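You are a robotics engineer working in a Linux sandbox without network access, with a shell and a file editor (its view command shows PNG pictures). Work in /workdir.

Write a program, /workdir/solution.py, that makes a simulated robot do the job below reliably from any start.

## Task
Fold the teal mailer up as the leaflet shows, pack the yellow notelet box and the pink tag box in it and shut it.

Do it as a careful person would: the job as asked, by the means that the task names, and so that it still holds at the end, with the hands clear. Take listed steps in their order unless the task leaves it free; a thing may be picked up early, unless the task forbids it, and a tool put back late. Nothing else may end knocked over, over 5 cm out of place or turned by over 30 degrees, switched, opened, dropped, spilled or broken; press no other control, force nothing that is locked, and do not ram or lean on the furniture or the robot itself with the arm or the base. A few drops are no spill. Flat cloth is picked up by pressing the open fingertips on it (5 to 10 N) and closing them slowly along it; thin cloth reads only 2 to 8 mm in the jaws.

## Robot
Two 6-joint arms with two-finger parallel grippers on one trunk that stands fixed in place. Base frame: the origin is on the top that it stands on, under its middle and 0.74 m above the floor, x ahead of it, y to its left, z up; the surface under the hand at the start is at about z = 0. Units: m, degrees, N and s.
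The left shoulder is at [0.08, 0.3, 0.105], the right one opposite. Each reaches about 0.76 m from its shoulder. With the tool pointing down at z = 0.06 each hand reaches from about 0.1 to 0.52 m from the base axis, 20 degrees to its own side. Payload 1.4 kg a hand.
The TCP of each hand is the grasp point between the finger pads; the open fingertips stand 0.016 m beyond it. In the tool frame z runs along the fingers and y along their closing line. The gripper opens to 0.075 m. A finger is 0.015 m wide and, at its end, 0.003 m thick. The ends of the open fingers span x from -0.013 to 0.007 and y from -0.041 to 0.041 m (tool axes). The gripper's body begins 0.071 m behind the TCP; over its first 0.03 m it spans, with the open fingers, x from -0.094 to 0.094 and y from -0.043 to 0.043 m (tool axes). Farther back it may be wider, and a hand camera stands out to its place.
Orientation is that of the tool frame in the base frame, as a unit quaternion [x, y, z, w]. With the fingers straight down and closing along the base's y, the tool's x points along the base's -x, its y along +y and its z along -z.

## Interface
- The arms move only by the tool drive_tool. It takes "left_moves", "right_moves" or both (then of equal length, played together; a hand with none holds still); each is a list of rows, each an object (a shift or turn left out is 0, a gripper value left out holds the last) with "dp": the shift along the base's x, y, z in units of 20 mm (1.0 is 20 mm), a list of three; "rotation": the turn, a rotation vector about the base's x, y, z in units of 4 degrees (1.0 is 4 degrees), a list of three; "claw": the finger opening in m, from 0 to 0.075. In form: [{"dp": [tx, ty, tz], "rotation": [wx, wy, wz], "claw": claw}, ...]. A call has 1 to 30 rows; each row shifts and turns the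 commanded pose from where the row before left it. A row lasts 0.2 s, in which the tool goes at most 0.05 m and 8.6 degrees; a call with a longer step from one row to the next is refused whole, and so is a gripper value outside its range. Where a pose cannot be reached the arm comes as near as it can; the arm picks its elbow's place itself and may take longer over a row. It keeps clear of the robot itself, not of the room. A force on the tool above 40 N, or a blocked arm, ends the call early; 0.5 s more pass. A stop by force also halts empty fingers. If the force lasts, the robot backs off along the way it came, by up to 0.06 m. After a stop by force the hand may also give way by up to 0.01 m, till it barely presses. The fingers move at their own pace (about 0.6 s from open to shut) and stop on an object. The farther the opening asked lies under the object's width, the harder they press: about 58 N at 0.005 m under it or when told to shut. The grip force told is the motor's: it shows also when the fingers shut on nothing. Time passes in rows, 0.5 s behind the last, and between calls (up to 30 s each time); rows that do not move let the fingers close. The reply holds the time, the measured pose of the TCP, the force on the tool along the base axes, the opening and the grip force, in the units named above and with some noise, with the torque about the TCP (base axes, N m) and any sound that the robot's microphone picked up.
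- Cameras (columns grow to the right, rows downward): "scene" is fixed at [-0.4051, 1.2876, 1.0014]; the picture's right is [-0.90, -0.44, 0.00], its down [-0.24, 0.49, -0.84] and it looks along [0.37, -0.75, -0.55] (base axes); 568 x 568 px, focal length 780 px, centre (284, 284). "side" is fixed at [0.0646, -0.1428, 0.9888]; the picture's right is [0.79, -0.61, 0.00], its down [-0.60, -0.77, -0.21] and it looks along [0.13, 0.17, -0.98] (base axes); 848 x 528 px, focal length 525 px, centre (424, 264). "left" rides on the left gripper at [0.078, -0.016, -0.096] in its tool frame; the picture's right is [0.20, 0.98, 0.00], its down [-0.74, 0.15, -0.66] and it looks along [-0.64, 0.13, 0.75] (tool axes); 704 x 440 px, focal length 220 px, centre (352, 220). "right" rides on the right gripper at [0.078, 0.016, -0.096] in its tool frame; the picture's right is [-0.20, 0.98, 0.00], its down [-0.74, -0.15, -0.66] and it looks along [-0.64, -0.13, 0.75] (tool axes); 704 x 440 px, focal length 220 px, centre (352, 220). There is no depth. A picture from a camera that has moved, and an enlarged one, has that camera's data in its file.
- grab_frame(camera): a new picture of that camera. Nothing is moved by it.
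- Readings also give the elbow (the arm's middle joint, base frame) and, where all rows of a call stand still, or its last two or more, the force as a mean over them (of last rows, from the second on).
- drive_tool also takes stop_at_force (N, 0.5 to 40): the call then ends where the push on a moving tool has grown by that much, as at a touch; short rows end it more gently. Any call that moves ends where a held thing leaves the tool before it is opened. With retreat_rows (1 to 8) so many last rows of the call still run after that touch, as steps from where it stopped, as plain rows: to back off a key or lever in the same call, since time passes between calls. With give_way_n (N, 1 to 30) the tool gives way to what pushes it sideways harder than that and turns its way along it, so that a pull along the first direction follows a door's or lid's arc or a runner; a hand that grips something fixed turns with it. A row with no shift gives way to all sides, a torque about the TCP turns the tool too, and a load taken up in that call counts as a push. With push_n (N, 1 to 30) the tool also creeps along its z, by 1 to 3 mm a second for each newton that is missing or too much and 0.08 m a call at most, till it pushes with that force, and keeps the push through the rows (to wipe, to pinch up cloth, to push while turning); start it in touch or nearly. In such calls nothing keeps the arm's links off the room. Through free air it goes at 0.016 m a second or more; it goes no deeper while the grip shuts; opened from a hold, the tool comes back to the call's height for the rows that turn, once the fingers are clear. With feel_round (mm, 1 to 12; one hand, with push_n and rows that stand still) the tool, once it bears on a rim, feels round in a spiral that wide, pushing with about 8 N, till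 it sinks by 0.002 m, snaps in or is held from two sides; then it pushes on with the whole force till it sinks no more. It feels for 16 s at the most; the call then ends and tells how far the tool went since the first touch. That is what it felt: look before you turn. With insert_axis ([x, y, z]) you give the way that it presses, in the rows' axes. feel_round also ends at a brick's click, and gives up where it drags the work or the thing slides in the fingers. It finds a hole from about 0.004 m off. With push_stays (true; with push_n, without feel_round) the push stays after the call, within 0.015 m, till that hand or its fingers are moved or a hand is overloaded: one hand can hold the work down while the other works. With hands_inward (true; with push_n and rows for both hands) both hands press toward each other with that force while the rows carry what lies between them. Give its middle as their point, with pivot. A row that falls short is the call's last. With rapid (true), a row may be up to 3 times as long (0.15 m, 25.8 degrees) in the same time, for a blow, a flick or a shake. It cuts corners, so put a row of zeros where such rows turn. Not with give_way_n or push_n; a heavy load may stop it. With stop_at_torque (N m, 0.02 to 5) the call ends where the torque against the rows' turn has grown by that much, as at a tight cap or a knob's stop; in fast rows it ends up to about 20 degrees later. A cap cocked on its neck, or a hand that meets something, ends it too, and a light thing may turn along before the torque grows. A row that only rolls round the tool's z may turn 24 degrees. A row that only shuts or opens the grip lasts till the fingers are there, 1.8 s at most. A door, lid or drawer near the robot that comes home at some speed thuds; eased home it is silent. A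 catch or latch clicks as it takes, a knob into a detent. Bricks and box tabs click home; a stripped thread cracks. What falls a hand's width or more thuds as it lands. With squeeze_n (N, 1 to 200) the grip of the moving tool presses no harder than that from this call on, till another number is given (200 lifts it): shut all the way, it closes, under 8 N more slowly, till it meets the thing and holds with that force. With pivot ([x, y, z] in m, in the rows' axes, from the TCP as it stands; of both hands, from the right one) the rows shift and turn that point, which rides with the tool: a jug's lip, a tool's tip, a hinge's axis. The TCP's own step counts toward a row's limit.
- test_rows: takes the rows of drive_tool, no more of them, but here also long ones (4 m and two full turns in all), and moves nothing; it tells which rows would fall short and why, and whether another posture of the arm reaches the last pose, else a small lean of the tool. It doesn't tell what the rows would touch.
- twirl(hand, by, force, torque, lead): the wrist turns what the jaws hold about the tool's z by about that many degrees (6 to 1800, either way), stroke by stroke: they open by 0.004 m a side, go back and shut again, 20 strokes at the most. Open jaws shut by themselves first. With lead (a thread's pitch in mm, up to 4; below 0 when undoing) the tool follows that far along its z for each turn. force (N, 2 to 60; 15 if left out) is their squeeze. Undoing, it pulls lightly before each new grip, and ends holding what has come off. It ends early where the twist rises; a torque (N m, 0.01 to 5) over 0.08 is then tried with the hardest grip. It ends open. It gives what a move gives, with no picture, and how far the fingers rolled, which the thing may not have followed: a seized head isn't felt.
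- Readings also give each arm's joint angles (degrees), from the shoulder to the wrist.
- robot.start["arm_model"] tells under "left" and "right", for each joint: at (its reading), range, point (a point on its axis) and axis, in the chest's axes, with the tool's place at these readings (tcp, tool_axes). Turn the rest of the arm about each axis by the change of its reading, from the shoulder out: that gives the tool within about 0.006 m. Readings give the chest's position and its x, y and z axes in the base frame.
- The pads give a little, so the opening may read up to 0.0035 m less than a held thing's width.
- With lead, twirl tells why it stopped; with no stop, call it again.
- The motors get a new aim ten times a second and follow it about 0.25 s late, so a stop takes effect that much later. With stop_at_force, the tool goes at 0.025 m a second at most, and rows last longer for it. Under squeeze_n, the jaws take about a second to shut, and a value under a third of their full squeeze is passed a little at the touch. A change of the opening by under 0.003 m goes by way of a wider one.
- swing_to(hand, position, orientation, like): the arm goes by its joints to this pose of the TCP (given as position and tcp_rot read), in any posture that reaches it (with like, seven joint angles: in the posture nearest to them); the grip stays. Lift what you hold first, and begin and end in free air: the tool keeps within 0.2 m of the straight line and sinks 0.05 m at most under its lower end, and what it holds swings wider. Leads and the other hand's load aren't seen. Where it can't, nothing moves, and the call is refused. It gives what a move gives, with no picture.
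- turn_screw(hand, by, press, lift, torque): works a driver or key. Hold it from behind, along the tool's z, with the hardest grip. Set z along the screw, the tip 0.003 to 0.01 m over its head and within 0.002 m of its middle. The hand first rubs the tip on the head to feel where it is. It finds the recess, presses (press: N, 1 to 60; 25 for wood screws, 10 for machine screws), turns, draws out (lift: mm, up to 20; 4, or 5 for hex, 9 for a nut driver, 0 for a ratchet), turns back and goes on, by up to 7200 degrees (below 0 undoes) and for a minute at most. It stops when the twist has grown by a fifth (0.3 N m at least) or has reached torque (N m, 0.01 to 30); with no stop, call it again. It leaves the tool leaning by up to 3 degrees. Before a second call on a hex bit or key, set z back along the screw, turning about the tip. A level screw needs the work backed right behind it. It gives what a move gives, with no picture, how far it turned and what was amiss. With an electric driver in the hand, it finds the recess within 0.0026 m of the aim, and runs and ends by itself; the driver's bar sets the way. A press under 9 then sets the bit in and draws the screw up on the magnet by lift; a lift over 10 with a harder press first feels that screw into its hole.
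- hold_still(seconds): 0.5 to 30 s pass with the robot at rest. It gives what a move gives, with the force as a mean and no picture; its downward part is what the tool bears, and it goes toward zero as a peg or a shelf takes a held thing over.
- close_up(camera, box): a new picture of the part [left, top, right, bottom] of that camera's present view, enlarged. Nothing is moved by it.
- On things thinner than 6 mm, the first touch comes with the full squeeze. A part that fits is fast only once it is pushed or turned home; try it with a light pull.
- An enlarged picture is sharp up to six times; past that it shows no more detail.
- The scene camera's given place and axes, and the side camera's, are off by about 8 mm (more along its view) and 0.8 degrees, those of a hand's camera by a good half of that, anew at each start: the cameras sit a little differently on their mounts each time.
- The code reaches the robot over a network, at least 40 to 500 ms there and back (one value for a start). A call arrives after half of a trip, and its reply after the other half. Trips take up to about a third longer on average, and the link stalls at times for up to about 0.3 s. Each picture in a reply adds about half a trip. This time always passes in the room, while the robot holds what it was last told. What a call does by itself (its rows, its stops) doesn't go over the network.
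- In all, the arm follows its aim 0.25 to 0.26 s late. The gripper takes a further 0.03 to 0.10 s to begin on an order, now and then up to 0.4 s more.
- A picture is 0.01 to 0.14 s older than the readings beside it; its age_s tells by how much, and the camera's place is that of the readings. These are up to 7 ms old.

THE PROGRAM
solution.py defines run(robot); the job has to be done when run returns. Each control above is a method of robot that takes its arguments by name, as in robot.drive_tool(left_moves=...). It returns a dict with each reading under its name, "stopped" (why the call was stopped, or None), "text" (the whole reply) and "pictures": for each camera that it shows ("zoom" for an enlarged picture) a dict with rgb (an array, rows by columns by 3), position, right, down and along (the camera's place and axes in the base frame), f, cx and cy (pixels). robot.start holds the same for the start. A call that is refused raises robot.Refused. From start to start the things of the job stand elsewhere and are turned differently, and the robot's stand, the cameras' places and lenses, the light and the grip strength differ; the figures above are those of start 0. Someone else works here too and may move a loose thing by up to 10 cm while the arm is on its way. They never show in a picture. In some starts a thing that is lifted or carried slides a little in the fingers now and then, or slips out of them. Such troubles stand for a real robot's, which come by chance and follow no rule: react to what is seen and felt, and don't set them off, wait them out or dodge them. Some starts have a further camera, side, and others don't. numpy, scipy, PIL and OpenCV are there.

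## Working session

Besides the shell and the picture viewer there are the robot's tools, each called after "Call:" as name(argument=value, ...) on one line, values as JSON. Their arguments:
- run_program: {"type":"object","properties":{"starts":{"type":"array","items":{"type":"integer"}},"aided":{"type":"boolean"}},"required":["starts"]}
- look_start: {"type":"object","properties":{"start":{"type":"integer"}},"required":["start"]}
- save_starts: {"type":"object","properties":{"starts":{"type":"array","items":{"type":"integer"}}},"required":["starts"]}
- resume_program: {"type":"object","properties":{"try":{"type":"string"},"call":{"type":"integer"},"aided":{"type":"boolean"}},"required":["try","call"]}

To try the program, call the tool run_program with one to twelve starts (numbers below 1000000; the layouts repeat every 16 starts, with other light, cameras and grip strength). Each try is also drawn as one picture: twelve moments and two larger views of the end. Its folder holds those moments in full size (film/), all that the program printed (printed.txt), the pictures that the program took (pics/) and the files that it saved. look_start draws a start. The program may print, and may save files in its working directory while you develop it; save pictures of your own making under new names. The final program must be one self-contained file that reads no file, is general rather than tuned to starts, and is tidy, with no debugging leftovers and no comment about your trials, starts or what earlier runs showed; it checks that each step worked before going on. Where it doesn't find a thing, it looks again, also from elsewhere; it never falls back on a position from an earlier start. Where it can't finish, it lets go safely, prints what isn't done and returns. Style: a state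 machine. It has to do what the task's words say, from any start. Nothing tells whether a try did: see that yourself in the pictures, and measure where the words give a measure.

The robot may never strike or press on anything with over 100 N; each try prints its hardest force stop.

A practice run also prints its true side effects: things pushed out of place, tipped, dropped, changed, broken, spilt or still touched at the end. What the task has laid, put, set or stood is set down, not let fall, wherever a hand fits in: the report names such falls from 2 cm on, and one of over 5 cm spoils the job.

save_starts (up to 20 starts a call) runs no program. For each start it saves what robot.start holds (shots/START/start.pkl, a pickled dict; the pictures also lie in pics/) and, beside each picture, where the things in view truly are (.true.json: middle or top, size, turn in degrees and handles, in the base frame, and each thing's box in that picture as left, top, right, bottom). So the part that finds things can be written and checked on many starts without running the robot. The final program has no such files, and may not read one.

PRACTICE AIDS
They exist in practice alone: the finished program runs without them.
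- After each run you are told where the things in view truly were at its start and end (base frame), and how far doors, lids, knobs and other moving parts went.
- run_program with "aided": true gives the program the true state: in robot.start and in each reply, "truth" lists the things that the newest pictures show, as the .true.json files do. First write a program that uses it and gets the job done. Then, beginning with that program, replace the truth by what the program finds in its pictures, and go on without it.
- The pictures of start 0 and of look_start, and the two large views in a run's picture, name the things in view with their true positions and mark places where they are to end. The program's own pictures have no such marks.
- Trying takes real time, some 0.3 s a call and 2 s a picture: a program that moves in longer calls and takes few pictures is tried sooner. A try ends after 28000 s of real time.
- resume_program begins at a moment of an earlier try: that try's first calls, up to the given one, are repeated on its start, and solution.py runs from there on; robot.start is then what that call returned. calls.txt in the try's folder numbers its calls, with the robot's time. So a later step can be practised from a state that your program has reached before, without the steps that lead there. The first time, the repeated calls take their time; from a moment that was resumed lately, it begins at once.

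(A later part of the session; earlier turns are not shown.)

```bash
cd /workdir; cat src/g_walls.py src/h_sides.py src/i_pack.py
```

```text
# ---------------------------------------------------------------- flaps and walls

HOLD = 14.0                                  # N with which a hand holds the card down
BITE = 6.0                                   # N with which a finger bears on an edge to lift it
WIDE = 0.075
ROOMY = 0.02                                 # a gap beyond which more is no better
TIGHT = 0.003                                # the least gap that is dared
WORK_PLACE = flat_pose(0.25, 0, -np.pi / 2)
TALL = ("lid", "tuck flap", wing_name(-1), wing_name(1))
HAND_AT = dict(zip(SIDES, HANDS))


class Flap:
    """A panel's fold at one place along it, as the panel that bears it stands. Its measures are in mm."""

    def __init__(self, name, along, length, folds=None):
        panel = PANELS[name]
        T = panel_poses(folds or {})[panel.parent]
        self.name, self.length = name, length
        self.out, self.up = T[:3, :3] @ np.cross(EZ, panel.axis), T[:3, 2]
        self.side = int(np.sign(self.out[0]))
        self.fold = carry(T, panel.pivot * (1, 1, 0) + along * MM * np.abs(panel.axis)) / MM

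    def radial(self, angle):
        return self.out * cos(angle) + self.up * sin(angle)

    def point(self, angle, radius):
        return self.fold + radius * self.radial(angle)

    def pad(self, angle, radius, roll):
        """The open jaws, the outer pad at the flap's edge."""
        return at(self.point(angle, radius), tool(self.side, 7, 0, roll), self.out, 0.06)

    def sweep(self, steps, orient, count=4):
        """Poses and forces of the shut fingers, from rows of angle, share of the length, force and a setting."""
        steps = between(steps, count)
        return ([at(self.point(a, share * self.length), orient(setting)) for a, share, _, setting in steps],
                [force * self.radial(a + 90) for a, _, force, _ in steps])

    def plough(self, roll, lean=0, under=0, count=4):
        """Goes under the flap's lifted edge and folds it right over."""
        return self.sweep([(14 - under, 1.3, 0, 25), (2 - under, 1.25, 0, 25), (5 - under, 0.92, 1, 25),
                           (20, 0.8, 2, 25), (45, 0.82, 2, 22), (70, 0.85, 2, 18), (95, 0.75, 2, 14),
                           (120, 0.72, 2, 12), (145, 0.72, 3, 10), (168, 0.72, 3, 10)],
                          lambda tilt: tool(self.side, tilt, lean, roll), count)


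class Walls(Hands):
    """Raises the front and back walls and folds their ears in."""

    def lift_edge(self, hand, flap, roll, top):
        """Bears on a flat flap's edge with a pad and takes it up by friction. Tells whether it held."""
        def pad(angle, radius, z):
            return shifted(flap.pad(angle, radius, roll), z * MM * EZ)

        def reached():
            return self.tip(hand, flap.out) - flap.fold

        self.press(hand, pad(0, flap.length + 9, -2), 2, 0.06)
        self.trace(hand, [pad(0, flap.length + d, -1) for d in (6, 4, 2, 0, 0, 0)], still=1,
                   push=np.outer([0.3, 0.5, 0.7, 0.9, 1, 1], -BITE * flap.out) - EZ)
        radius, table = reached() @ flap.out, reached()[2]
        self.note(f"seat {radius:.1f} {table:.1f}", hand)
        angles = np.r_[0, 1, 2:12:2, 12:top:3, top]
        self.trace(hand, [pad(a, radius, table) for a in angles], still=1,
                   push=[min(2, 0.6 + a / 3) * flap.radial(a + 90) - BITE * flap.radial(a - 5) for a in angles])
        held = np.hypot(reached() @ flap.out, reached()[2]) > radius - 14
        self.note(f"lifted {held}", hand)
        self.trace(hand, [pad(a, radius + 4, table) for a in np.linspace(top, 25, 6)] + [pad(25, radius + 25, 0)] * 2)
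        return held

    def fold_over(self, hand, flap, sweep, seconds):
        """Pushes a flap over, holds it there and lets it spring back."""
        poses, forces = sweep
        self.trace(hand, poses, push=forces)
        self.wait(seconds)
        self.note("over", hand)
        self.trace(hand, poses[:len(poses) // 2:-2])

    def handle_plan(self):
        """The back ear that is easiest to fold as the blank lies, with the hands' roles and turns."""
        def work(option):
            hand, side, roll = option
            flap = Flap(ear_name(side, 1), 80, 52)
            poses, forces = flap.plough(roll, count=1)
            parts = [self.stances(hand, [flap.pad(0, 61, roll)], 0.06),
                     self.stances(hand, [flap.pad(a, 52, roll) for a in (0, 70)], 0.06, -BITE * flap.out),
                     self.stances(hand, poses, 0, -2 * flap.out),
                     self.stances(hand, [self.ear_grip(side, 155, 0)], 0.05)]
            return None if None in parts else sum(parts, [])

        plans = []
        for option in [(hand, side, roll) for hand in HANDS for side in SIDES for roll in (90, -90)]:
            taken, side = work(option), option[1]
            if taken:
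                holds = [at((-side * u, 82, 2), tool(-side, tilt, 0, roll)) for u in (70, 45) for tilt in (0, 15, 30)
                         for roll in (90, -90, 0)]
                hold, room = best_of(holds, lambda T: min(ROOMY, self.room.gap(
                    self.stances(partner(option[0]), [T], 0, -HOLD * EZ), self.things(), taken)))
                plans.append((min(room, self.room.gap(taken, self.things())), option, hold))
        return max(plans, key=lambda plan: plan[0], default=(UNREACHABLE, None, None))

    def fold_handle(self):
        room, (hand, side, roll), hold = self.handle_plan()
        self.note(f"plan {hand} {side} {roll} room {room * 1000:.0f}")
        flap = Flap(ear_name(side, 1), 80, 52)
        self.rest(hand)
        self.press(partner(hand), hold, HOLD, 0.0)
        if self.lift_edge(hand, flap, roll, 70):
            sweep = flap.plough(roll)
            self.slide(hand, sweep[0][0], claw=0.0, still=2)
            self.fold_over(hand, flap, sweep, 1)
        self.leave(hand, (side * 8, 0, 35))
        self.leave(partner(hand))
        return hand, side

    def ear_grip(self, side, way, wall, ear=90):
        """The pinch on a back ear, at these angles of the wall and the ear."""
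        name = ear_name(side, 1)
        G = grip_on(side * (100 if way > 145 else 115), 86, 90 - side * (way - 90), -side)
        return panel_poses({name: ear, "back wall": wall})[name] @ G

    def pinch(self, hand, T, opening=0.05):
        """Comes along the fingers to a pose and shuts them on the card."""
        self.travel(hand, shifted(T, -0.06 * T[:3, 2]), opening)
        self.slide(hand, T, still=1)
        self.trace(hand, [T] * 5, np.linspace(0.8 * opening, 0, 5), still=2)
        self.note(f"grip {self.body.arms[hand].width}", hand)

    def let_go(self, hand, opening=0.04):
        self.leave(hand, -60 * self.here(hand)[:3, 2], claw=opening)

    def drag(self, hand, G, goal):
        """Takes the mailer to a place by the grip G."""
        places = self.body.line(self.place, [goal], 0.01, 3)
        self.trace(hand, [inverse(self.place) @ place @ G for place in places], still=1)
        self.place = goal

    def raise_walls(self, hand, side):
        """By the back ear, raises the back wall and tips the floor up against the held front wall."""
        def grip(wall, floor=0):
            return about("front wall", -floor) @ self.ear_grip(side, 155, wall - floor)

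        self.pinch(hand, grip(0))
        self.trace(hand, [grip(a) for a in range(0, 41, 4)], push=-3 * EZ)
        self.note("raised", hand)
        self.drag(hand, grip(40), WORK_PLACE)
        self.note("dragged", hand)
        other = partner(hand)
        self.trace(hand, [grip(a) for a in (37, 34, 31, 30)], push=-4 * EZ)
        self.folds["back wall"] = 30
        flap = Flap(ear_name(-side, 1), 84, 52, self.folds)
        sweep = flap.plough(90, 15, 11)
        self.travel(other, sweep[0][0], 0.0)
        self.fold_over(other, flap, sweep, 1)
        self.folds[flap.name] = 95
        self.withdraw(other, (-side * 15, -20, 35))
        self.note("second ear", hand)
        self.trace(hand, [grip(a) for a in (33, 36, 40)], push=-3 * EZ)
        self.press(other, at((-side * 100, -92, 2), tool(-side, 15, 20, -35)), HOLD, 0.0)
        self.trace(hand, [grip(max(40, a + 15), a) for a in np.arange(0, 76, 2.5)], push=-2 * EZ)
        self.note("tipped", hand)
        self.wait(12)
        self.trace(hand, [grip(a + 15 + (72 - a) * 0.8, a) for a in np.arange(72, 38, -3)])
        self.folds.update({"floor": 39, "front wall": 39, "back wall": 41})
        self.leave(other, (0, -12, 35))
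        self.trace(hand, [grip(80, a) for a in np.arange(36, -1, -3)], push=-4 * EZ)
        self.note("down", hand)
        self.wait(10)
        self.trace(hand, [grip(a) for a in range(80, 43, -4)], push=-2 * EZ)
        self.folds.update({"floor": 0, "back wall": 44})
        self.let_go(hand)

    def hold_floor(self, side, u=38, v=0):
        """The hand of that side stands on the floor with both fingers."""
        self.press(HAND_AT[side], at((side * u, v, 2), tool(side, 25)), 18, 0.04, 0.05)

    def crease_front(self, side):
        """Folds the front wall so far over that it stays upright."""
        hand, flap = HAND_AT[side], Flap("front wall", side * 58, 58)
        sweep = flap.sweep([(22, 1.35, 0, 0), (12, 1.2, 0, 0), (18, 0.9, 1, 0), (50, 0.85, 2, 0.2), (75, 0.8, 3, 0.45),
                            (100, 0.78, 3, 0.7), (122, 0.78, 4, 0.9), (141, 0.78, 4, 1)],
                           lambda s: tool(side, 14 + 17 * s, 22 - 7 * s, 5 - 30 * s))
        self.travel(hand, sweep[0][0], 0.0)
        self.fold_over(hand, flap, sweep, 20)
        self.folds["front wall"] = 88
        self.withdraw(hand, (0, -12, 35))

    def fold_front_ear(self, side):
        """Pushes low down, where the wall does not give way."""
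        hand, flap = HAND_AT[side], Flap(ear_name(side, -1), -69, 52, self.folds)
        sweep = flap.sweep([(-50, 0.9, 0, -10), (-20, 0.75, 0, 0), (10, 0.75, 1, 10), (40, 0.75, 1, 40), (70, 0.75, 1, 70),
                            (100, 0.75, 1, 100), (130, 0.75, 1, 130), (150, 0.75, 1, 150)],
                           lambda a: tool(side, np.interp(a, (0, 60), (15, 28)), np.interp(a, (10, 130), (43, 0)), 85))
        self.travel(hand, sweep[0][0], 0.0)
        self.fold_over(hand, flap, sweep, 3)
        self.folds[flap.name] = 90
        self.withdraw(hand, (side * 15, 0, 5), (side * 15, 0, 50))

    def nudge_front(self, side):
        """Stands the front wall up again after the ears have pulled it outward."""
        hand, flap = HAND_AT[side], Flap("front wall", side * 50, 58)
        sweep = flap.sweep([(45, 1.2, 0, 0), (40, 0.95, 0, 0), (55, 0.8, 0, 0), (75, 0.75, 1, 0), (92, 0.75, 1.5, 0)],
                           lambda _: tool(side, 24, 24, -10))
        self.travel(hand, sweep[0][0], 0.0)
        self.fold_over(hand, flap, sweep, 3)
        self.folds["front wall"] = 88
        self.withdraw(hand, (0, -12, 0), (0, -5, 35))

    def lift_strip(self, side):
        flap = Flap(strip_names(side)[2], 0, LINER_EDGE - LINER_FOLD + 3)
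        flap.fold -= 3 * flap.out
        self.lift_edge(HAND_AT[side], flap, 90, 75)
        self.withdraw(HAND_AT[side], (0, 0, 40))


# ---------------------------------------------------------------- side walls

def rocked(side, angle):
    """The motion that lifts this side of the mailer about the other side's lower edge."""
    pivot = -side * SIDE_FOLD * MM * EX
    R = turn(EY, -side * angle)
    return pose(pivot - R @ pivot, R)


def wall_grip(side, inward=0.0, z=17):
    """The jaws astride a side wall, leaning so that the palm is just over it."""
    return at((side * (85 - inward), 28, z), tool(side, 0, 51, 90))


class Sides(Walls):
    """Rolls the side strips over the ears."""

    def hold_back_wall(self, side):
        """By its ear on this side, stands the back wall up and bears on the floor. Returns the grip."""
        hand, wall = HAND_AT[side], self.folds["back wall"]
        self.pinch(hand, self.ear_grip(side, 135, wall))
        angles = np.r_[np.arange(wall, 86, 3), 86, 86, 86]
        grips = [self.ear_grip(side, 135, a, np.interp(a, (wall, 86), (90, 87))) for a in angles]
        self.trace(hand, grips, push=np.outer(np.interp(angles, (wall, 86), (3, 6)), -EZ))
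        self.folds["back wall"] = 88
        return grips[-1]

    def roll_path(self, side, count=4):
        """Poses, openings and forces with which one finger rolls the strip over and the other comes to back it."""
        outer, top, inner = strip_names(side)
        poses, claws, forces = [], [], []
        # the angles of the outer wall, its top and the inner wall, the way out along it, tilt, opening and force
        for angle, rim, liner, reach, tilt, claw, force in between(
                [(5, 0, 0, 195, 42, 0, 0), (18, 3, 3, 195, 42, 0, 1), (40, 7, 6, 190, 38, 0, 1), (65, 7, 6, 186, 28, 10, 1),
                 (88, 10, 8, 182, 28, 45, 2), (92, 30, 10, 180, 28, 55, 3), (92, 75, 10, 184, 28, 58, 2),
                 (92, 95, 20, 189, 24, 58, 3), (92, 95, 40, 194, 14, 48, 2), (91, 93, 56, 200, 3, 39, 1)], count):
            T = panel_poses({outer: angle, top: rim, inner: liner})[inner]
            lean = np.interp(angle, (15, 85), (-8, 50))
            point = carry(T, np.array([side * reach, np.interp(angle, (15, 85), (5, 26)), 0]) * MM) / MM
            poses.append(at(point, tool(side, tilt, lean, 90), -side * EX, claw * MM))
            claws.append(claw * MM)
            forces.append(force * T[:3, 2])
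        return poses, claws, forces

    def roll_strip(self, side, grip, release):
        """The other hand rocks the mailer by its grip, so that a finger gets under the strip."""
        hand, holder = HAND_AT[side], HAND_AT[-side]
        poses, claws, forces = self.roll_path(side)
        clicks = self.body.clicks
        under = tool(side, 42, -8, 90)
        self.travel(hand, at((side * 228, 5, 14), under), 0.0)
        self.trace(holder, [rocked(side, a) @ grip for a in (2, 4, 6, 8, 10, 10)], push=-2 * EZ)
        self.note("rocked", holder)
        self.slide(hand, at((side * 195, 5, 10), under), speed=0.01)
        self.trace(holder, [rocked(side, a) @ grip for a in (8, 6, 4, 2, 0, 0)], push=np.outer((2, 3, 4, 5, 7, 7), -EZ))
        self.note("under", hand)
        self.trace(hand, poses[:28], claws[:28], forces[:28])
        self.note("curled", hand)
        release()
        self.note("released", hand)
        openings = np.array([36, 34, 28, 22, 16, 10, 4, 0])
        self.squeeze(hand, poses[28:] + [wall_grip(side, max(0, w - 10) / 2) for w in openings],
                     np.r_[claws[28:], openings * MM], np.r_[forces[28:], np.zeros((len(openings), 3))], still=3)
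        self.note(f"shut {self.body.arms[hand].width}", hand)
        snug = self.body.arms[hand].width + 0.0007
        for force in (24, 27):
            if self.body.clicks > clicks:
                break
            self.squeeze(hand, [wall_grip(side)] * 5, [0.013] * 2 + [snug] * 3)
            self.trace(hand, [wall_grip(side, z=z) for z in (15, 13, 11, 9, 9, 9, 9, 9)], still=2, point=PALM_EDGE,
                       push=np.outer((0.1, 0.2, 0.3, 0.4, 0.6, 0.8, 1, 1), -force * EZ))
            self.note(f"pressed {self.body.arms[hand].width}", hand)
        self.squeeze(hand, [wall_grip(side, z=13)] * 4, [snug] * 3 + [0], still=2)
        self.folds.update(zip(strip_names(side), (90, 81, 98)))

    def leave_wall(self, side):
        self.leave(HAND_AT[side], (0, -20, 35), (0, -15, 35), claw=0.034)


# ---------------------------------------------------------------- the two boxes

BOXES = {"yellow notelet box": np.array([100, 56, 17]) * MM, "pink tag box": np.array([85, 46, 17]) * MM}
GRASP_FORCE = 25.0


def box_plate(name, T):
    size = BOXES[name]
    return T, np.array([(1, 1), (-1, 1), (-1, -1), (1, -1)]) * size[:2] / 2, size[2]


class Packing(Sides):
    """Picks the boxes up across their width and sets them down."""

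    def move_plan(self, name, goals):
        """The roomiest hand, grasp and goal for taking a box from where it lies to one of the goals."""
        lies = self.room.plates[name][0]
        plates = [plate for other, plate in self.room.plates.items() if other not in BOXES] + self.card(names=TALL)
        half_turn = pose(R=turn(EZ, 180))

        def room(hand, T, opening):
            stances = self.room.stances(hand, [T, shifted(T, 0.075 * EZ)], opening)
            return self.room.gap(stances, plates, [self.room.now(partner(hand))])

        plans = []
        for hand in HANDS:
            for tilt in (10, 0, 20, 32):
                G = at((0, 0, 4), tool(1, tilt))
                start, first = best_of([lies, lies @ half_turn], lambda T: room(hand, T @ G, WIDE))
                if first > 0:
                    goal, second = best_of([T for goal in goals for T in (goal, goal @ half_turn)],
                                           lambda T: room(hand, T @ G, BOXES[name][1] + 0.008))
                    plans.append((min(first, ROOMY) + min(second, ROOMY), min(first, second), hand, G, start, goal))
        if not plans:
            raise Trouble(f"the {name} is out of reach")
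        return max(plans, key=lambda plan: plan[0])[1:]

    def move_box(self, name, goals):
        room, hand, G, start, goal = self.move_plan(name, goals)
        self.note(f"{hand} room {room * 1000:.0f} tilt {np.degrees(np.arccos(-G[2, 2])):.0f}")
        width = BOXES[name][1]
        taken, put = inverse(self.place) @ start @ G, inverse(self.place) @ goal @ G
        self.travel(hand, shifted(taken, 0.045 * EZ), WIDE)
        self.slide(hand, taken, speed=0.01, still=1)
        self.trace(hand, [taken] * 5, np.linspace(WIDE, width - 0.008, 5), still=2)
        self.note(f"grasp {self.body.arms[hand].width}", hand)
        del self.room.plates[name]
        self.slide(hand, shifted(taken, 0.085 * EZ))
        over = shifted(put, (0.09 - put[2, 3] + G[2, 3]) * EZ)
        self.travel(hand, over)
        self.note(f"over {self.body.arms[hand].width}", hand)
        self.slide(hand, shifted(put, 0.012 * EZ), speed=0.012)
        self.trace(hand, [shifted(put, z * MM * EZ) for z in (9, 6, 3, 1, -1, -2)], still=1)
        self.note("down", hand)
        self.room.plates[name] = box_plate(name, goal)
        self.leave(hand, (0, 0, 75 - 1000 * goal[2, 3]), claw=width + 0.009)

    def pack(self, name):
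        height = CARD * MM + sum(size[2] for size in list(BOXES.values())[:list(BOXES).index(name)])
        self.move_box(name, [self.place @ pose((0, 0.001, height))])
```

```bash
cd /workdir; for f in job.py lab.py dry.py off.py d1.py solution.py m.py kc.sh vis.py; do echo "### $f"; cat $f; done
```

```text
### job.py
from lab import *
Base=[c for c in (globals().get(n) for n in ('Lid','Packing','Sides','Walls')) if c][0]
class Dev(Base):
    def __init__(s,robot,state=None):
        if state is None: super().__init__(robot); s.fixed={k:v for k,v in robot.start['pictures'].items() if k not in HANDS}; s.T={}
        else:
            S=pickle.load(open(state if state.startswith('/') else f'/workdir/runs/{state}','rb')); b,S=restore(robot,S)
            s.robot=robot; s.body=b; s.room=Room(b); s.fixed=b.fixed; s.place=S.get('B',np.eye(4)); s.folds=S.get('folds',{n:0. for n in PANELS}); s.room.plates=S.get('plates',{}); s.T=S.get('T',{})
        take=s.body.take
        def spy(r):
            odd={k:v for k,v in r.items() if not k.startswith(('left','right','chest')) and k not in ('clock','text','stopped','pictures','truth','stops so far')}
            if odd: print('   ',f"{r['clock']:.0f}s",odd)
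            elif 'click' in r['text'] or 'thud' in r['text']: print('   ',[l for l in r['text'].split('\n') if 'click' in l or 'thud' in l])
            return take(r)
        s.body.take=spy
        s.cam='side' if 'side' in s.fixed else 'scene'; s.grab(robot.start)
    def grab(s,reply):
        T=truth(reply); s.T.update(T); s.seen=set(T)
        if 'mailer' in T:
            m=T['mailer']; y0=np.radians(m['yaw']); s.tilt=m['tilt']; y=y0
            P=[(PANELS[k].pivot[:2],T[k]['pivot'][:2]) for k in ('front wall','back wall','left outer wall','right outer wall') if k in T]+[((0,0),m['centre'][:2])]
            if len(P)>2 and m['tilt']<2:
                a,c=np.array(P).transpose(1,0,2); a0=a-a.mean(0); c0=c-c.mean(0)
                y=np.arctan2((a0[:,0]*c0[:,1]-a0[:,1]*c0[:,0]).sum(),(a0*c0).sum()); y=y0+np.clip((y-y0+np.pi)%(2*np.pi)-np.pi,-.009,.009)
            s.Bt=flat_pose(*m['centre'][:2],y)
    def true_folds(s): return {k:v['now'] for k,v in s.T.items() if 'now' in v and k in s.seen}
    def snap(s,half=0.16,p=(0,0,0.04),cam=None):
        cam=cam or s.cam; c=s.fixed[cam]; X=carry(inverse(camera_pose(c)),carry(s.place,p)); u,v=project(c,X); h=c['f']*half/X[2]; H,W=c['rgb'].shape[:2]
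        r=s.robot.close_up(camera=cam,box=[max(0,int(u-h*1.2)),max(0,int(v-h)),min(W,int(u+h*1.2)),min(H,int(v+h))]); s.grab(r)
    def look(s,t='look',**k):
        s.snap(**k); s.note(t,fresh=False); s.sync()
    def sync(s):
        s.place=s.Bt; s.folds.update(s.true_folds())
        for n in ('yellow notelet box','pink tag box'):
            if n in s.T: t=s.T[n]; s.room.plates[n]=(flat_pose(*t['centre'][:2],np.radians(t['yaw'])),np.array([[1,1],[-1,1],[-1,-1],[1,-1]])*t['size'][:2]/2,0.017)
        if 'mailer leaflet' in s.T:
            t=s.T['mailer leaflet']; w,d,h=t['size']
            s.room.plates['leaflet']=(flat_pose(*t['centre'][:2],np.radians(t['yaw']))@pose((0,0,h/2),turn(EX,np.degrees(np.arctan2(h,d)))),np.array([[1,1],[-1,1],[-1,-1],[1,-1]])*[w/2,np.hypot(d,h)/2],0.004)
    def note(s,t,h=None,fresh=True):
        if fresh: s.grab(s.body.reply)
        d=inverse(s.place)@s.Bt
        f={''.join(w[0] for w in k.split())+('t' if k.endswith('top') else 'g' if k.endswith('wing') else ''):round(v) for k,v in s.true_folds().items() if abs(v)>2.5}
        f={k:v for k,v in f.items() if getattr(s,'last',{}).get(k)!=v or not fresh}; s.last={**getattr(s,'last',{}),**f}
        print(f"{s.body.reply['clock']:.0f}s",t,'|',' '.join(f'{k}{v}' for k,v in f.items()),f'B {d[0,3]*1000:.0f},{d[1,3]*1000:.0f},{np.degrees(yaw_of(d)):.0f}'+(f' tilt{s.tilt}' if s.tilt else ''),*((np.round(s.tip(h)).astype(int),np.round(s.place[:3,:3].T@s.body.arms[h].force).astype(int)) if h else ()))
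    def keep(s,name='state.pkl'):
        s.body.fixed=s.fixed; s.wait(0.5); keep(s.body,name,B=s.place,folds=s.folds,plates=s.room.plates,T=s.T); print('kept',name,s.body.reply['clock'])
    def steps(s,hand,poses,forces=None,claws=None,n=4,half=0.09,p=None,pics=True):
        for k in range(0,len(poses),n):
            s.trace(hand,poses[k:k+n],None if claws is None else claws[k:k+n],None if forces is None else forces[k:k+n]); s.grab(s.body.reply)
            want=(poses[min(k+n,len(poses))-1]@np.r_[TIP_POINT,1])[:3]*1000
            if pics: s.snap(half,p if p is not None else want/1000)
            s.note(f'{k} {np.round(want).astype(int)}',hand,fresh=True if not pics else False) if False else (s.note(f'{k} {np.round(want).astype(int)}',hand))
### lab.py
import sys,pickle,glob,json,os
DEV=True
for f in sorted(glob.glob('/workdir/src/*.py')): exec(compile(open(f).read(),f,'exec'))
np.set_printoptions(suppress=True,linewidth=200,precision=1)
import vis
DOWN=np.diag([-1.,1,-1])
def aim(z,x):
    z=unit(z); x=unit(np.array(x,float)-z*np.dot(x,z)); return np.stack([x,np.cross(z,x),z],1)
def truth(reply): return {t['name'].replace('teal mailer','').strip() or 'mailer':t for t in reply['truth']}
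def mailer_truth(reply):
    m=truth(reply)['mailer']; return flat_pose(*m['centre'][:2],np.radians(m['yaw']))
def angles(reply): return {k:v['now'] for k,v in truth(reply).items() if 'now' in v and abs(v['now'])>0.5}
def zoom(b,cam,P,half):
    c=b.fixed[cam]; X=carry(inverse(camera_pose(c)),P); u,v=project(c,X); h=c['f']*half/X[2]; H,W=c['rgb'].shape[:2]
    return b.robot.close_up(camera=cam,box=[max(0,int(u-h*1.2)),max(0,int(v-h)),min(W,int(u+h*1.2)),min(H,int(v+h))])['pictures']['zoom']
def views(b,h,B):
    arm=b.arms[h]; out=[]
    c=carry(B,(0,0.03,0)); d=unit((c-arm.foot)*[1,1,0]); s=np.cross(EZ,d)
    for fw,sd,z,tilt,lean,roll in [(-.02,0,.13,10,0,0),(0,.04,.07,20,-15,70),(0,-.04,.07,20,15,-70),(.03,0,.05,8,0,20),(0,0,.06,50,0,85),(-.04,0,.06,15,25,0),(0,0,.06,50,0,-85),(0.02,0,.09,15,-25,-20)]:
        R=turn(s,-tilt)@turn(d,lean)@turn(EZ,roll)@aim(-EZ,-d)
        out.append(pose(c+fw*d+sd*s+z*EZ,R))
    return out
def calibrate(b,h,B):
    from scipy.optimize import least_squares
    arm=b.arms[h]; D=[]
    for k,V in enumerate(views(b,h,B)):
        if k==0: b.swing(h,V)
        else:
            why=b.follow({h:b.line(b.where(h),[V],0.03)},{h:0.0},1)
            if why: print(why); b.swing(h,b.where(h))
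        c=b.picture(h); q,_=arm.solve(camera_pose(c)@inverse(arm.mount),arm.q)
        M,n,m,sd=vis.fit(c,inverse(arm.true_pose(q)@arm.true_mount())@B)
        if n<40: print('poor',k,n); continue
        D.append((q,arm.heading.copy(),B@inverse(M)@inverse(arm.mount)))
        def res(x):
            arm.error=ERROR_MEAN+x*ERROR_SPREAD
            return np.r_[np.concatenate([gap(arm.true_pose(q,s)@arm.true_mount()@inverse(arm.mount),T)/([0.0007]*3+[0.004]*3) for q,s,T in D]),x]
        o=least_squares(res,(arm.error-ERROR_MEAN)/ERROR_SPREAD); r=res(o.x)
    print(h,'cal rms mm',r[:-27].reshape(-1,6)[:,:3].std()*0.7,'off',np.degrees(arm.error[OFFSET]),arm.error[BASE]*1000,arm.error[MOUNT][:3]*1000)
    return D
def keep(b,name,**extra):
    pickle.dump(dict(arms={h:a.__dict__ for h,a in b.arms.items()},fixed=b.fixed,**extra),open(name,'wb'))
def restore(robot,name):
    S=name if isinstance(name,dict) else pickle.load(open(name,'rb')); b=Body.__new__(Body); b.robot=robot; b.arms={}
    for h in HANDS: b.arms[h]=Arm.__new__(Arm); b.arms[h].__dict__.update(S['arms'][h])
    b.fixed=S['fixed']; b.clicks=0; b.reply=robot.start; return b,S
def fresh(robot):
    b=Body(robot); b.fixed={k:v for k,v in robot.start['pictures'].items() if k not in HANDS}; return b
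TIPP=TIP_POINT
def sd(a): return np.sin(np.radians(a))
def cd(a): return np.cos(np.radians(a))
### dry.py
"dry run: kinematics only, prints tight gaps"
from off import *
import inspect
class F: start={'truth':[],'clock':0}
class Dry(Dev):
    LIM=0.010
    def run(s,paths,claws=None,pushes=None,still=0,leeway=0,point=TIP_POINT):
        who='/'.join(f.function for f in inspect.stack()[1:5] if f.function not in ('trace','<module>','slide'))
        for h,path in paths.items():
            arm=s.body.arms[h]; q=arm.q; worst={}
            for k,T in enumerate(path):
                q,miss=arm.reach(s.place@T,q)
                if miss>1e-3: print('   UNREACH',who,h,k); raise Trouble('reach')
                if claws and h in claws: c=np.atleast_1d(claws[h]); arm.claw=arm.width=float(c[min(k,len(c)-1)])
                f=np.zeros(3)
                if pushes and h in pushes: p=np.atleast_2d(pushes[h]); f=s.place[:3,:3]@p[min(k,len(p)-1)]
                S=Stance(arm,q,arm.width,f); o=s.room.now(partner(h))
                d=dict(slack=S.slack*2e-3,table=(S.true[FINGERS:,2]-S.true[FINGERS:,3]).min(),post=min(post_gap(b) for b in (S.true,S.told)),
                  base=min(base_gap(b[:HAND],arm.foot*m) for b in (S.true,S.told) for m in (1,np.array([1,-1,1]))),upper=ball_gap(S.told[:HAND],S.told[UPPER_ARM])-.003,arm=S.gap_to(o)-.003)
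                for n,p in s.room.plates.items(): d[n]=plate_gap(S.true,*p)
                for n,p in zip(PANELS,s.card()): 
                    d['P:'+n]=plate_gap(S.true[FINGERS:],*p)+.004
                    if s.fingers or 'travel' in who: d['f:'+n]=plate_gap(S.true[:FINGERS],*p)+.006
                for n,v in d.items():
                    if v<s.LIM and v<worst.get(n,(9,))[0]: worst[n]=(v,k)
            arm.q=q; arm.aim=q+arm.torques(q,f)/STIFFNESS
            if worst: print('  ',who,h,len(path),' '.join(f'{n}={v*1000:.0f}@{k}' for n,(v,k) in worst.items()))
    fingers=False
    def wait(s,t): pass
    def note(s,*a,**k):
        if "room" in a[0]: print(a[0])
    def look(s,*a,**k): pass
    def snap(s,*a,**k): pass
    def keep(s,*a,**k): pass
    def rest(s,h):
        arm=s.body.arms[h]
        if np.abs(gap(s.body.where(h),rest_pose(arm))).max()>0.03: s.travel(h,inverse(s.place)@rest_pose(arm))
def dry(state):
    j=Dry(F,state); return j
### off.py
"offline planning checks with a fake robot"
from job import *
class Fake:
    def __init__(s,n): s.start=pickle.load(open(f'shots/{n}/start.pkl','rb')); s.start['truth']=[t for c in ('scene','side','left','right') if os.path.exists(f'shots/{n}/pics/000_{c}.true.json') for t in json.load(open(f'shots/{n}/pics/000_{c}.true.json'))['things']]
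def make(n):
    j=Dev(Fake(n)); j.sync(); return j
if __name__=='__main__':
    import time
    for n in range(16):
        j=make(n); t=time.time(); print(n,end=' ')
        try: j.front_lift_plan()
        except Trouble as e: print(e)
        j.folds['front wall']=70; p=j.back_fold_plan(j.place); print('    back',round(p[0]*1000),p[1],round(time.time()-t,1))
def terms(j,S,plates=(),others=()):
    if S is None: return 'unreach'
    d=dict(slack=min(s.slack for s in S)*1e-3,table=min((s.true[FINGERS:,2]-s.true[FINGERS:,3]).min() for s in S),post=min(post_gap(b) for s in S for b in (s.true,s.told)),
      base=min(base_gap(b[:HAND],s.arm.foot*m) for s in S for b in (s.true,s.told) for m in (1,np.array([1,-1,1]))),upper=min(ball_gap(s.told[:HAND],s.told[UPPER_ARM])-.003 for s in S))
    if len(plates): d['card']=min(plate_gap(np.vstack([s.true for s in S]),*p) for p in plates)
    if others: d['arm']=min(s.gap_to(o) for s in S for o in others)
    return ' '.join(f'{k}{v*1000:.0f}' for k,v in d.items() if v<0.02) or 'ok'
def climb(f,x0,lo,hi,n=250,w=0.0,seed=0):
    "maximise f (m) with a small pull toward x0"
    rng=np.random.default_rng(seed); x0,lo,hi=(np.array(a,float) for a in (x0,lo,hi)); sc=lambda x:f(x)-w*np.abs((x-x0)/(hi-lo+1e-9)).mean()
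    x=x0.copy(); b=sc(x)
    for k in range(n):
        y=np.clip(x+rng.normal(size=len(x))*(hi-lo)*0.25*(1-k/n+.1)*(rng.random(len(x))<0.45),lo,hi).round(); s=sc(y)
        if s>b: x,b=y,s
    return x,round(f(x)*1000)
Wn=lambda *n:[k for k in PANELS if any(w in k for w in n)]
### d1.py
from dry import *
import sys,solution
solution.go(dry(sys.argv[1]))
### solution.py
import sys; sys.path.insert(0,'/workdir')
from job import *
def go(j):
  j.look(half=.45)
  for n in BOXES: j.pack(n); j.look(n,half=.14)
  j.keep('s8.pkl')
def run(robot): go(Dev(robot,'055_start6/s7.pkl'))
### m.py
#!/usr/bin/env python3
# montage: m.py run [pattern] [cols] [width] [first] [last]
import sys,glob
from PIL import Image,ImageDraw
run=glob.glob(f'runs/{sys.argv[1]}*')[0]; pat=sys.argv[2] if len(sys.argv)>2 else 'zoom'
cols=int(sys.argv[3]) if len(sys.argv)>3 else 3; w=int(sys.argv[4]) if len(sys.argv)>4 else 450
fs=sorted(glob.glob(f'{run}/film/*.png')) if pat=='film' else [f for f in sorted(glob.glob(f'{run}/pics/*.png')+glob.glob(f'{run}/*.jpg')) if any(p in f.split('/')[-1] for p in pat.split(',')) and '/000_' not in f]
if len(sys.argv)>5: fs=fs[int(sys.argv[5]):int(sys.argv[6]) if len(sys.argv)>6 else None]
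ims=[]
for f in fs:
    im=Image.open(f).convert('RGB')
    if 'zoom' in f and im.width>im.height*1.3: m=(im.width-int(im.height*1.25))//2; im=im.crop((m,0,im.width-m,im.height))
    im=im.resize((w,int(im.height*w/im.width)),Image.LANCZOS); ImageDraw.Draw(im).text((3,3),f.split('/')[-1],fill=(255,255,0)); ims.append(im)
h=max(i.height for i in ims); W=Image.new('RGB',(w*min(cols,len(ims)),h*((len(ims)-1)//cols+1)))
for k,im in enumerate(ims): W.paste(im,((k%cols)*w,(k//cols)*h))
W.save('v/a.png'); print(len(ims),W.size)
### kc.sh
#!/bin/bash
# kept states of a run with their call numbers
d=$(ls -d runs/$1*); grep kept $d/printed.txt | while read a n t; do awk -v t=$t -v n=$n '$4=="hold_still" && ($2-t)^2<0.05 {print n,$1}' $d/calls.txt; done | tr '\n' ';'; echo
### vis.py
import json,numpy as np,cv2
from scipy.ndimage import map_coordinates
from dev import *
from rect import load,proj
HALF=np.array([(0,275.5),(50,275.5),(58.5,273.7),(66,268.8),(70.8,261),(72.5,252),(72.5,224),(77.5,224),(77.5,217.6),(125.7,200.3),(125.7,162.8),(113,142.8),(101.3,128.7),(91.3,121.7),(84.6,118.7),(77.5,117),(77.5,114.5),(85.3,114.5),(85.3,112.3),(112.3,110.3),(137,96.6),(137,63.9),(133,59.8),(85.3,59.5),(85.3,56.5),(93.6,57.8),(146.8,57.8),(146.8,53.5),(208.8,50.8),(208.8,-50.8),(146.8,-53.5),(146.8,-57.8),(93.6,-57.8),(85.3,-56.5),(85.3,-59.5),(133,-59.8),(137,-63.9),(137,-96.6),(112.3,-110.3),(85.3,-112.3),(85.3,-114.4),(10.7,-114.4),(7.6,-106.8),(0,-103.7)])/1000
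OUT=np.vstack([HALF,HALF[-2:0:-1]*[-1,1]])
def samples(step=0.004):
    P=[];N=[]
    for a,b in zip(OUT,np.roll(OUT,-1,0)):
        L=np.linalg.norm(b-a); t=(b-a)/L; n=np.array([-t[1],t[0]])
        if L<0.006: continue
        for s in np.arange(0.002,L-0.0015,step):
            p=a+t*s
            if 0.055<abs(p[1])<0.061 and abs(p[0])<0.139: continue
            if abs(p[0])>0.205 and 0.016<abs(p[1])<0.043: continue
            P.append(p);N.append(n)
    return np.c_[P,np.full(len(P),0.003)],np.c_[N,np.zeros(len(N))]
def teal(rgb):
    f=cv2.GaussianBlur(rgb.astype(np.float32),(0,0),0.7)
    return (f[...,1]-f[...,0])/(f[...,1]+f[...,0]+12), f.max(2)
def campose(c): return pose(c['position'],np.stack([c['right'],c['down'],c['along']],1))
def pj(c,X): return np.stack([c['cx']+c['f']*X[:,0]/X[:,2],c['cy']+c['f']*X[:,1]/X[:,2]],-1)
def fit(c,M,draw=None,ranges=(30,30,20,12,8,5,4,3)):
    """M: mailer in camera frame"""
    t,val=teal(c['rgb']);H,W=t.shape
    P,N=samples();M=M.copy()
    for rg in ranges:
        X=P@M[:3,:3].T+M[:3,3]; ok=X[:,2]>0.03
        X[~ok,2]=1
        q=pj(c,X); q2=pj(c,(P+np.cross(N,[0,0,1])*1e-3)@M[:3,:3].T+M[:3,3]); tg=q2-q; tg/=np.linalg.norm(tg,axis=1)[:,None]+1e-9
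        n=np.c_[-tg[:,1],tg[:,0]]; n*=np.sign(np.sum(n*(pj(c,(P+N*1e-3)@M[:3,:3].T+M[:3,3])-q),1))[:,None]
        s=np.arange(-rg-3,rg+3.1,0.5); S=q[:,None]+n[:,None]*s[None,:,None]
        v=map_coordinates(t,[S[...,1]-.5,S[...,0]-.5],order=1,cval=np.nan); b=map_coordinates(val,[S[...,1]-.5,S[...,0]-.5],order=1,cval=0)
        g=v[:,4:-8]-v[:,8:-4]; good=(v[:,:-12]>0.22)&(v[:,12:]<0.12)&(b[:,12:]>55); ss=s[6:-6]
        g=np.where(good,g,0); g=np.nan_to_num(g); k=np.argmax(g*np.exp(-0.5*(ss/rg)**2),1); ii=np.arange(len(k))
        ok&=g[ii,k]>0.1
        w=np.clip(g-0.5*g[ii,k][:,None],0,None)*(np.abs(ss[None]-ss[k][:,None])<=2); d=(w*ss).sum(1)/(w.sum(1)+1e-9)
        E=q+n*d[:,None]
        for it in range(5):
            X=P[ok]@M[:3,:3].T+M[:3,3]; r=np.sum((pj(c,X)-E[ok])*n[ok],1)
            a=np.c_[n[ok]*c['f']/X[:,2:],-np.sum(n[ok]*X[:,:2],1)*c['f']/X[:,2]**2]
            X0=np.array([0,0,0.15]); J=np.c_[a,np.cross(X-X0,a)]
            wt=1/(1+(r/max(0.6,rg/5))**2)
            A=J.T@(J*wt[:,None]); x=-np.linalg.solve(A+np.diag([1e4]*3+[1e2]*3),J.T@(r*wt))
            Rr=rv(x[3:]); M=pose(X0+Rr@(M[:3,3]-X0)+x[:3],Rr@M[:3,:3])
    if draw:
        im=np.ascontiguousarray(c['rgb'][:,:,::-1]).copy()
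        X=P@M[:3,:3].T+M[:3,3]
        for p,o,z in zip(pj(c,X),ok,X[:,2]):
            if z>0.03 and np.abs(p).max()<2000: cv2.circle(im,tuple(int(a) for a in p),1,(0,255,255) if o else (0,0,255),-1)
        cv2.imwrite(draw,im)
    return M,int((np.abs(r)<1).sum()),float(np.median(np.abs(r))),np.sqrt(np.diag(np.linalg.inv(A+np.eye(6))))
if __name__=='__main__':
    import pickle
    L=pickle.load(open('runs/004_start0/log.pkl','rb')); B=pose([0.135,0.119,0],Rz(-82.4))
    import glob; fs=[f for f in sorted(glob.glob('runs/004_start0/pics/*.png')) if '/000_' not in f and 'zoom' not in f]
    for tag,d in L:
        if tag=='move': mv=d
        if tag=='pic':
            h=list(d['cams'])[0]; c=load(fs.pop(0)); C=campose(c)
            M,n,m,sd=fit(c,np.linalg.inv(C)@B,f"v/f{d['n']}.png")
            T=T_of(mv[h+'_position'],mv[h+'_tcp_rot']); Tt=B@np.linalg.inv(M)@np.linalg.inv(C)@T
            print(d['n'],h,n,round(m,2),'tcp err',np.round((Tt-T)[:3,3]*1000,1),'rot',np.round(np.degrees(logR(Tt[:3,:3]@T[:3,:3].T)),1),'in tool',np.round(np.degrees(logR(T[:3,:3].T@Tt[:3,:3])),1),np.round(sd[:3]*1000,1),'cam',np.round((np.linalg.inv(T)@C)[:3,3]*1000,1))
```

```bash
cd /workdir; ls runs | tail -5; ls runs/055_start6 runs/055_start6/pics | head -40; cat runs/055_start6/printed.txt
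```

```text
051_start6
052_start6
053_start6
054_start6
055_start6
runs/055_start6:
calls.txt
film
film.png
pics
printed.txt
s7.pkl
solution.py

runs/055_start6/pics:
176_zoom.json
176_zoom.png
181_zoom.json
181_zoom.png
195_zoom.json
195_zoom.png
198_zoom.json
198_zoom.png
201_zoom.json
201_zoom.png
203_zoom.json
203_zoom.png
219_zoom.json
219_zoom.png
221_zoom.json
221_zoom.png
225_zoom.json
225_zoom.png
368s look | lbe91 rbe96 lfe94 rfe92 B 0,0,0
375s grip 0.0019 | lbe90 bw40 fw88 B 3,-1,0 [-87  59  46] [ 0 -2  0]
380s held | lbe86 rbe96 lfe94 bw86 fw88 rfe92 B 4,1,1
384s rocked | low10 bw87 B 1,6,1 tilt10 [-96  30  32] [ 1 -1  4]
388s under | lbe88 riw6 rwtt6 row10 B 3,7,1 tilt1 [194   5   7] [ 2  2 -1]
394s curled | lbe90 rbe95 riw26 rwtt99 row90 rfe93 B 0,6,-1 [76 32 30] [ 0 -1  4]
400s released | rbe93 riw28 rfe92 B 0,6,-1 [77 32 29] [0 1 3]
404s shut 0.0085 | rbe90 riw111 lfe93 rwtt69 bw82 rfe90 B -10,4,2 tilt2 [76 32 22] [-2  0  2]
409s pressed 0.0091 | riw101 rwtt79 bw83 B 0,5,1 [85 27 10] [ 2 -6 20]
415s pressed 0.0095 | riw98 rwtt83 B 1,5,1 [88 24  7] [ 0 -3 23]
420s pressed 0.0096 | riw91 rwtt89 bw84 B 2,7,1 [90 23  4] [ 0 -4 29]
423s one | lbe90 rbe90 riw91 lfe93 rwtt90 row90 bw84 fw88 rfe90 B 2,7,0
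428s rocked | rbe89 B 2,-1,1 tilt10 [89 20 14] [-1  0  3]
432s under | liw7 lwtt7 low11 rbe90 B 1,-0,0 [-194    5    8] [-1  1  1]
438s curled | liw39 lwtt91 lbe92 low90 B 2,1,-1 [-78  32  29] [-2  0  4]
444s released | liw41 lwtt92 lbe89 low89 rbe89 rwtt89 B 4,1,-0 [-79  32  28] [1 0 3]
    448s {'stopped in row 14 (left hand)': 'the held thing left the tool; the commanded pose is now the measured one'}
448s stopped in row 14 (left hand): the held thing left the tool; the commanded pose is now the measured one | liw104 lwtt76 lbe90 low90 rbe90 lfe90 B 9,3,0
449s shut 0.0084 | liw103 lwtt77 B 11,4,1 tilt3 [-79  32  21] [1 2 3]
    452s {'stopped in row 5 (left hand)': 'the held thing left the tool; the commanded pose is now the measured one'}
452s stopped in row 5 (left hand): the held thing left the tool; the commanded pose is now the measured one | liw100 lwtt79 B 3,1,1
    456s {'heard': 'click, click'}
456s pressed 0.0095 | liw91 lwtt89 B 5,2,-1 [-85  29  13] [ 0 -5 22]
458s two | liw91 lwtt90 lbe89 low90 rbe90 riw91 lfe90 rwtt89 bw84 fw88 B 5,3,1 tilt1
465s end | liw91 lwtt88 lbe89 low90 rbe89 riw91 lfe90 rwtt89 row90 rfe90 B 0,0,0
kept s7.pkl 466.2
```

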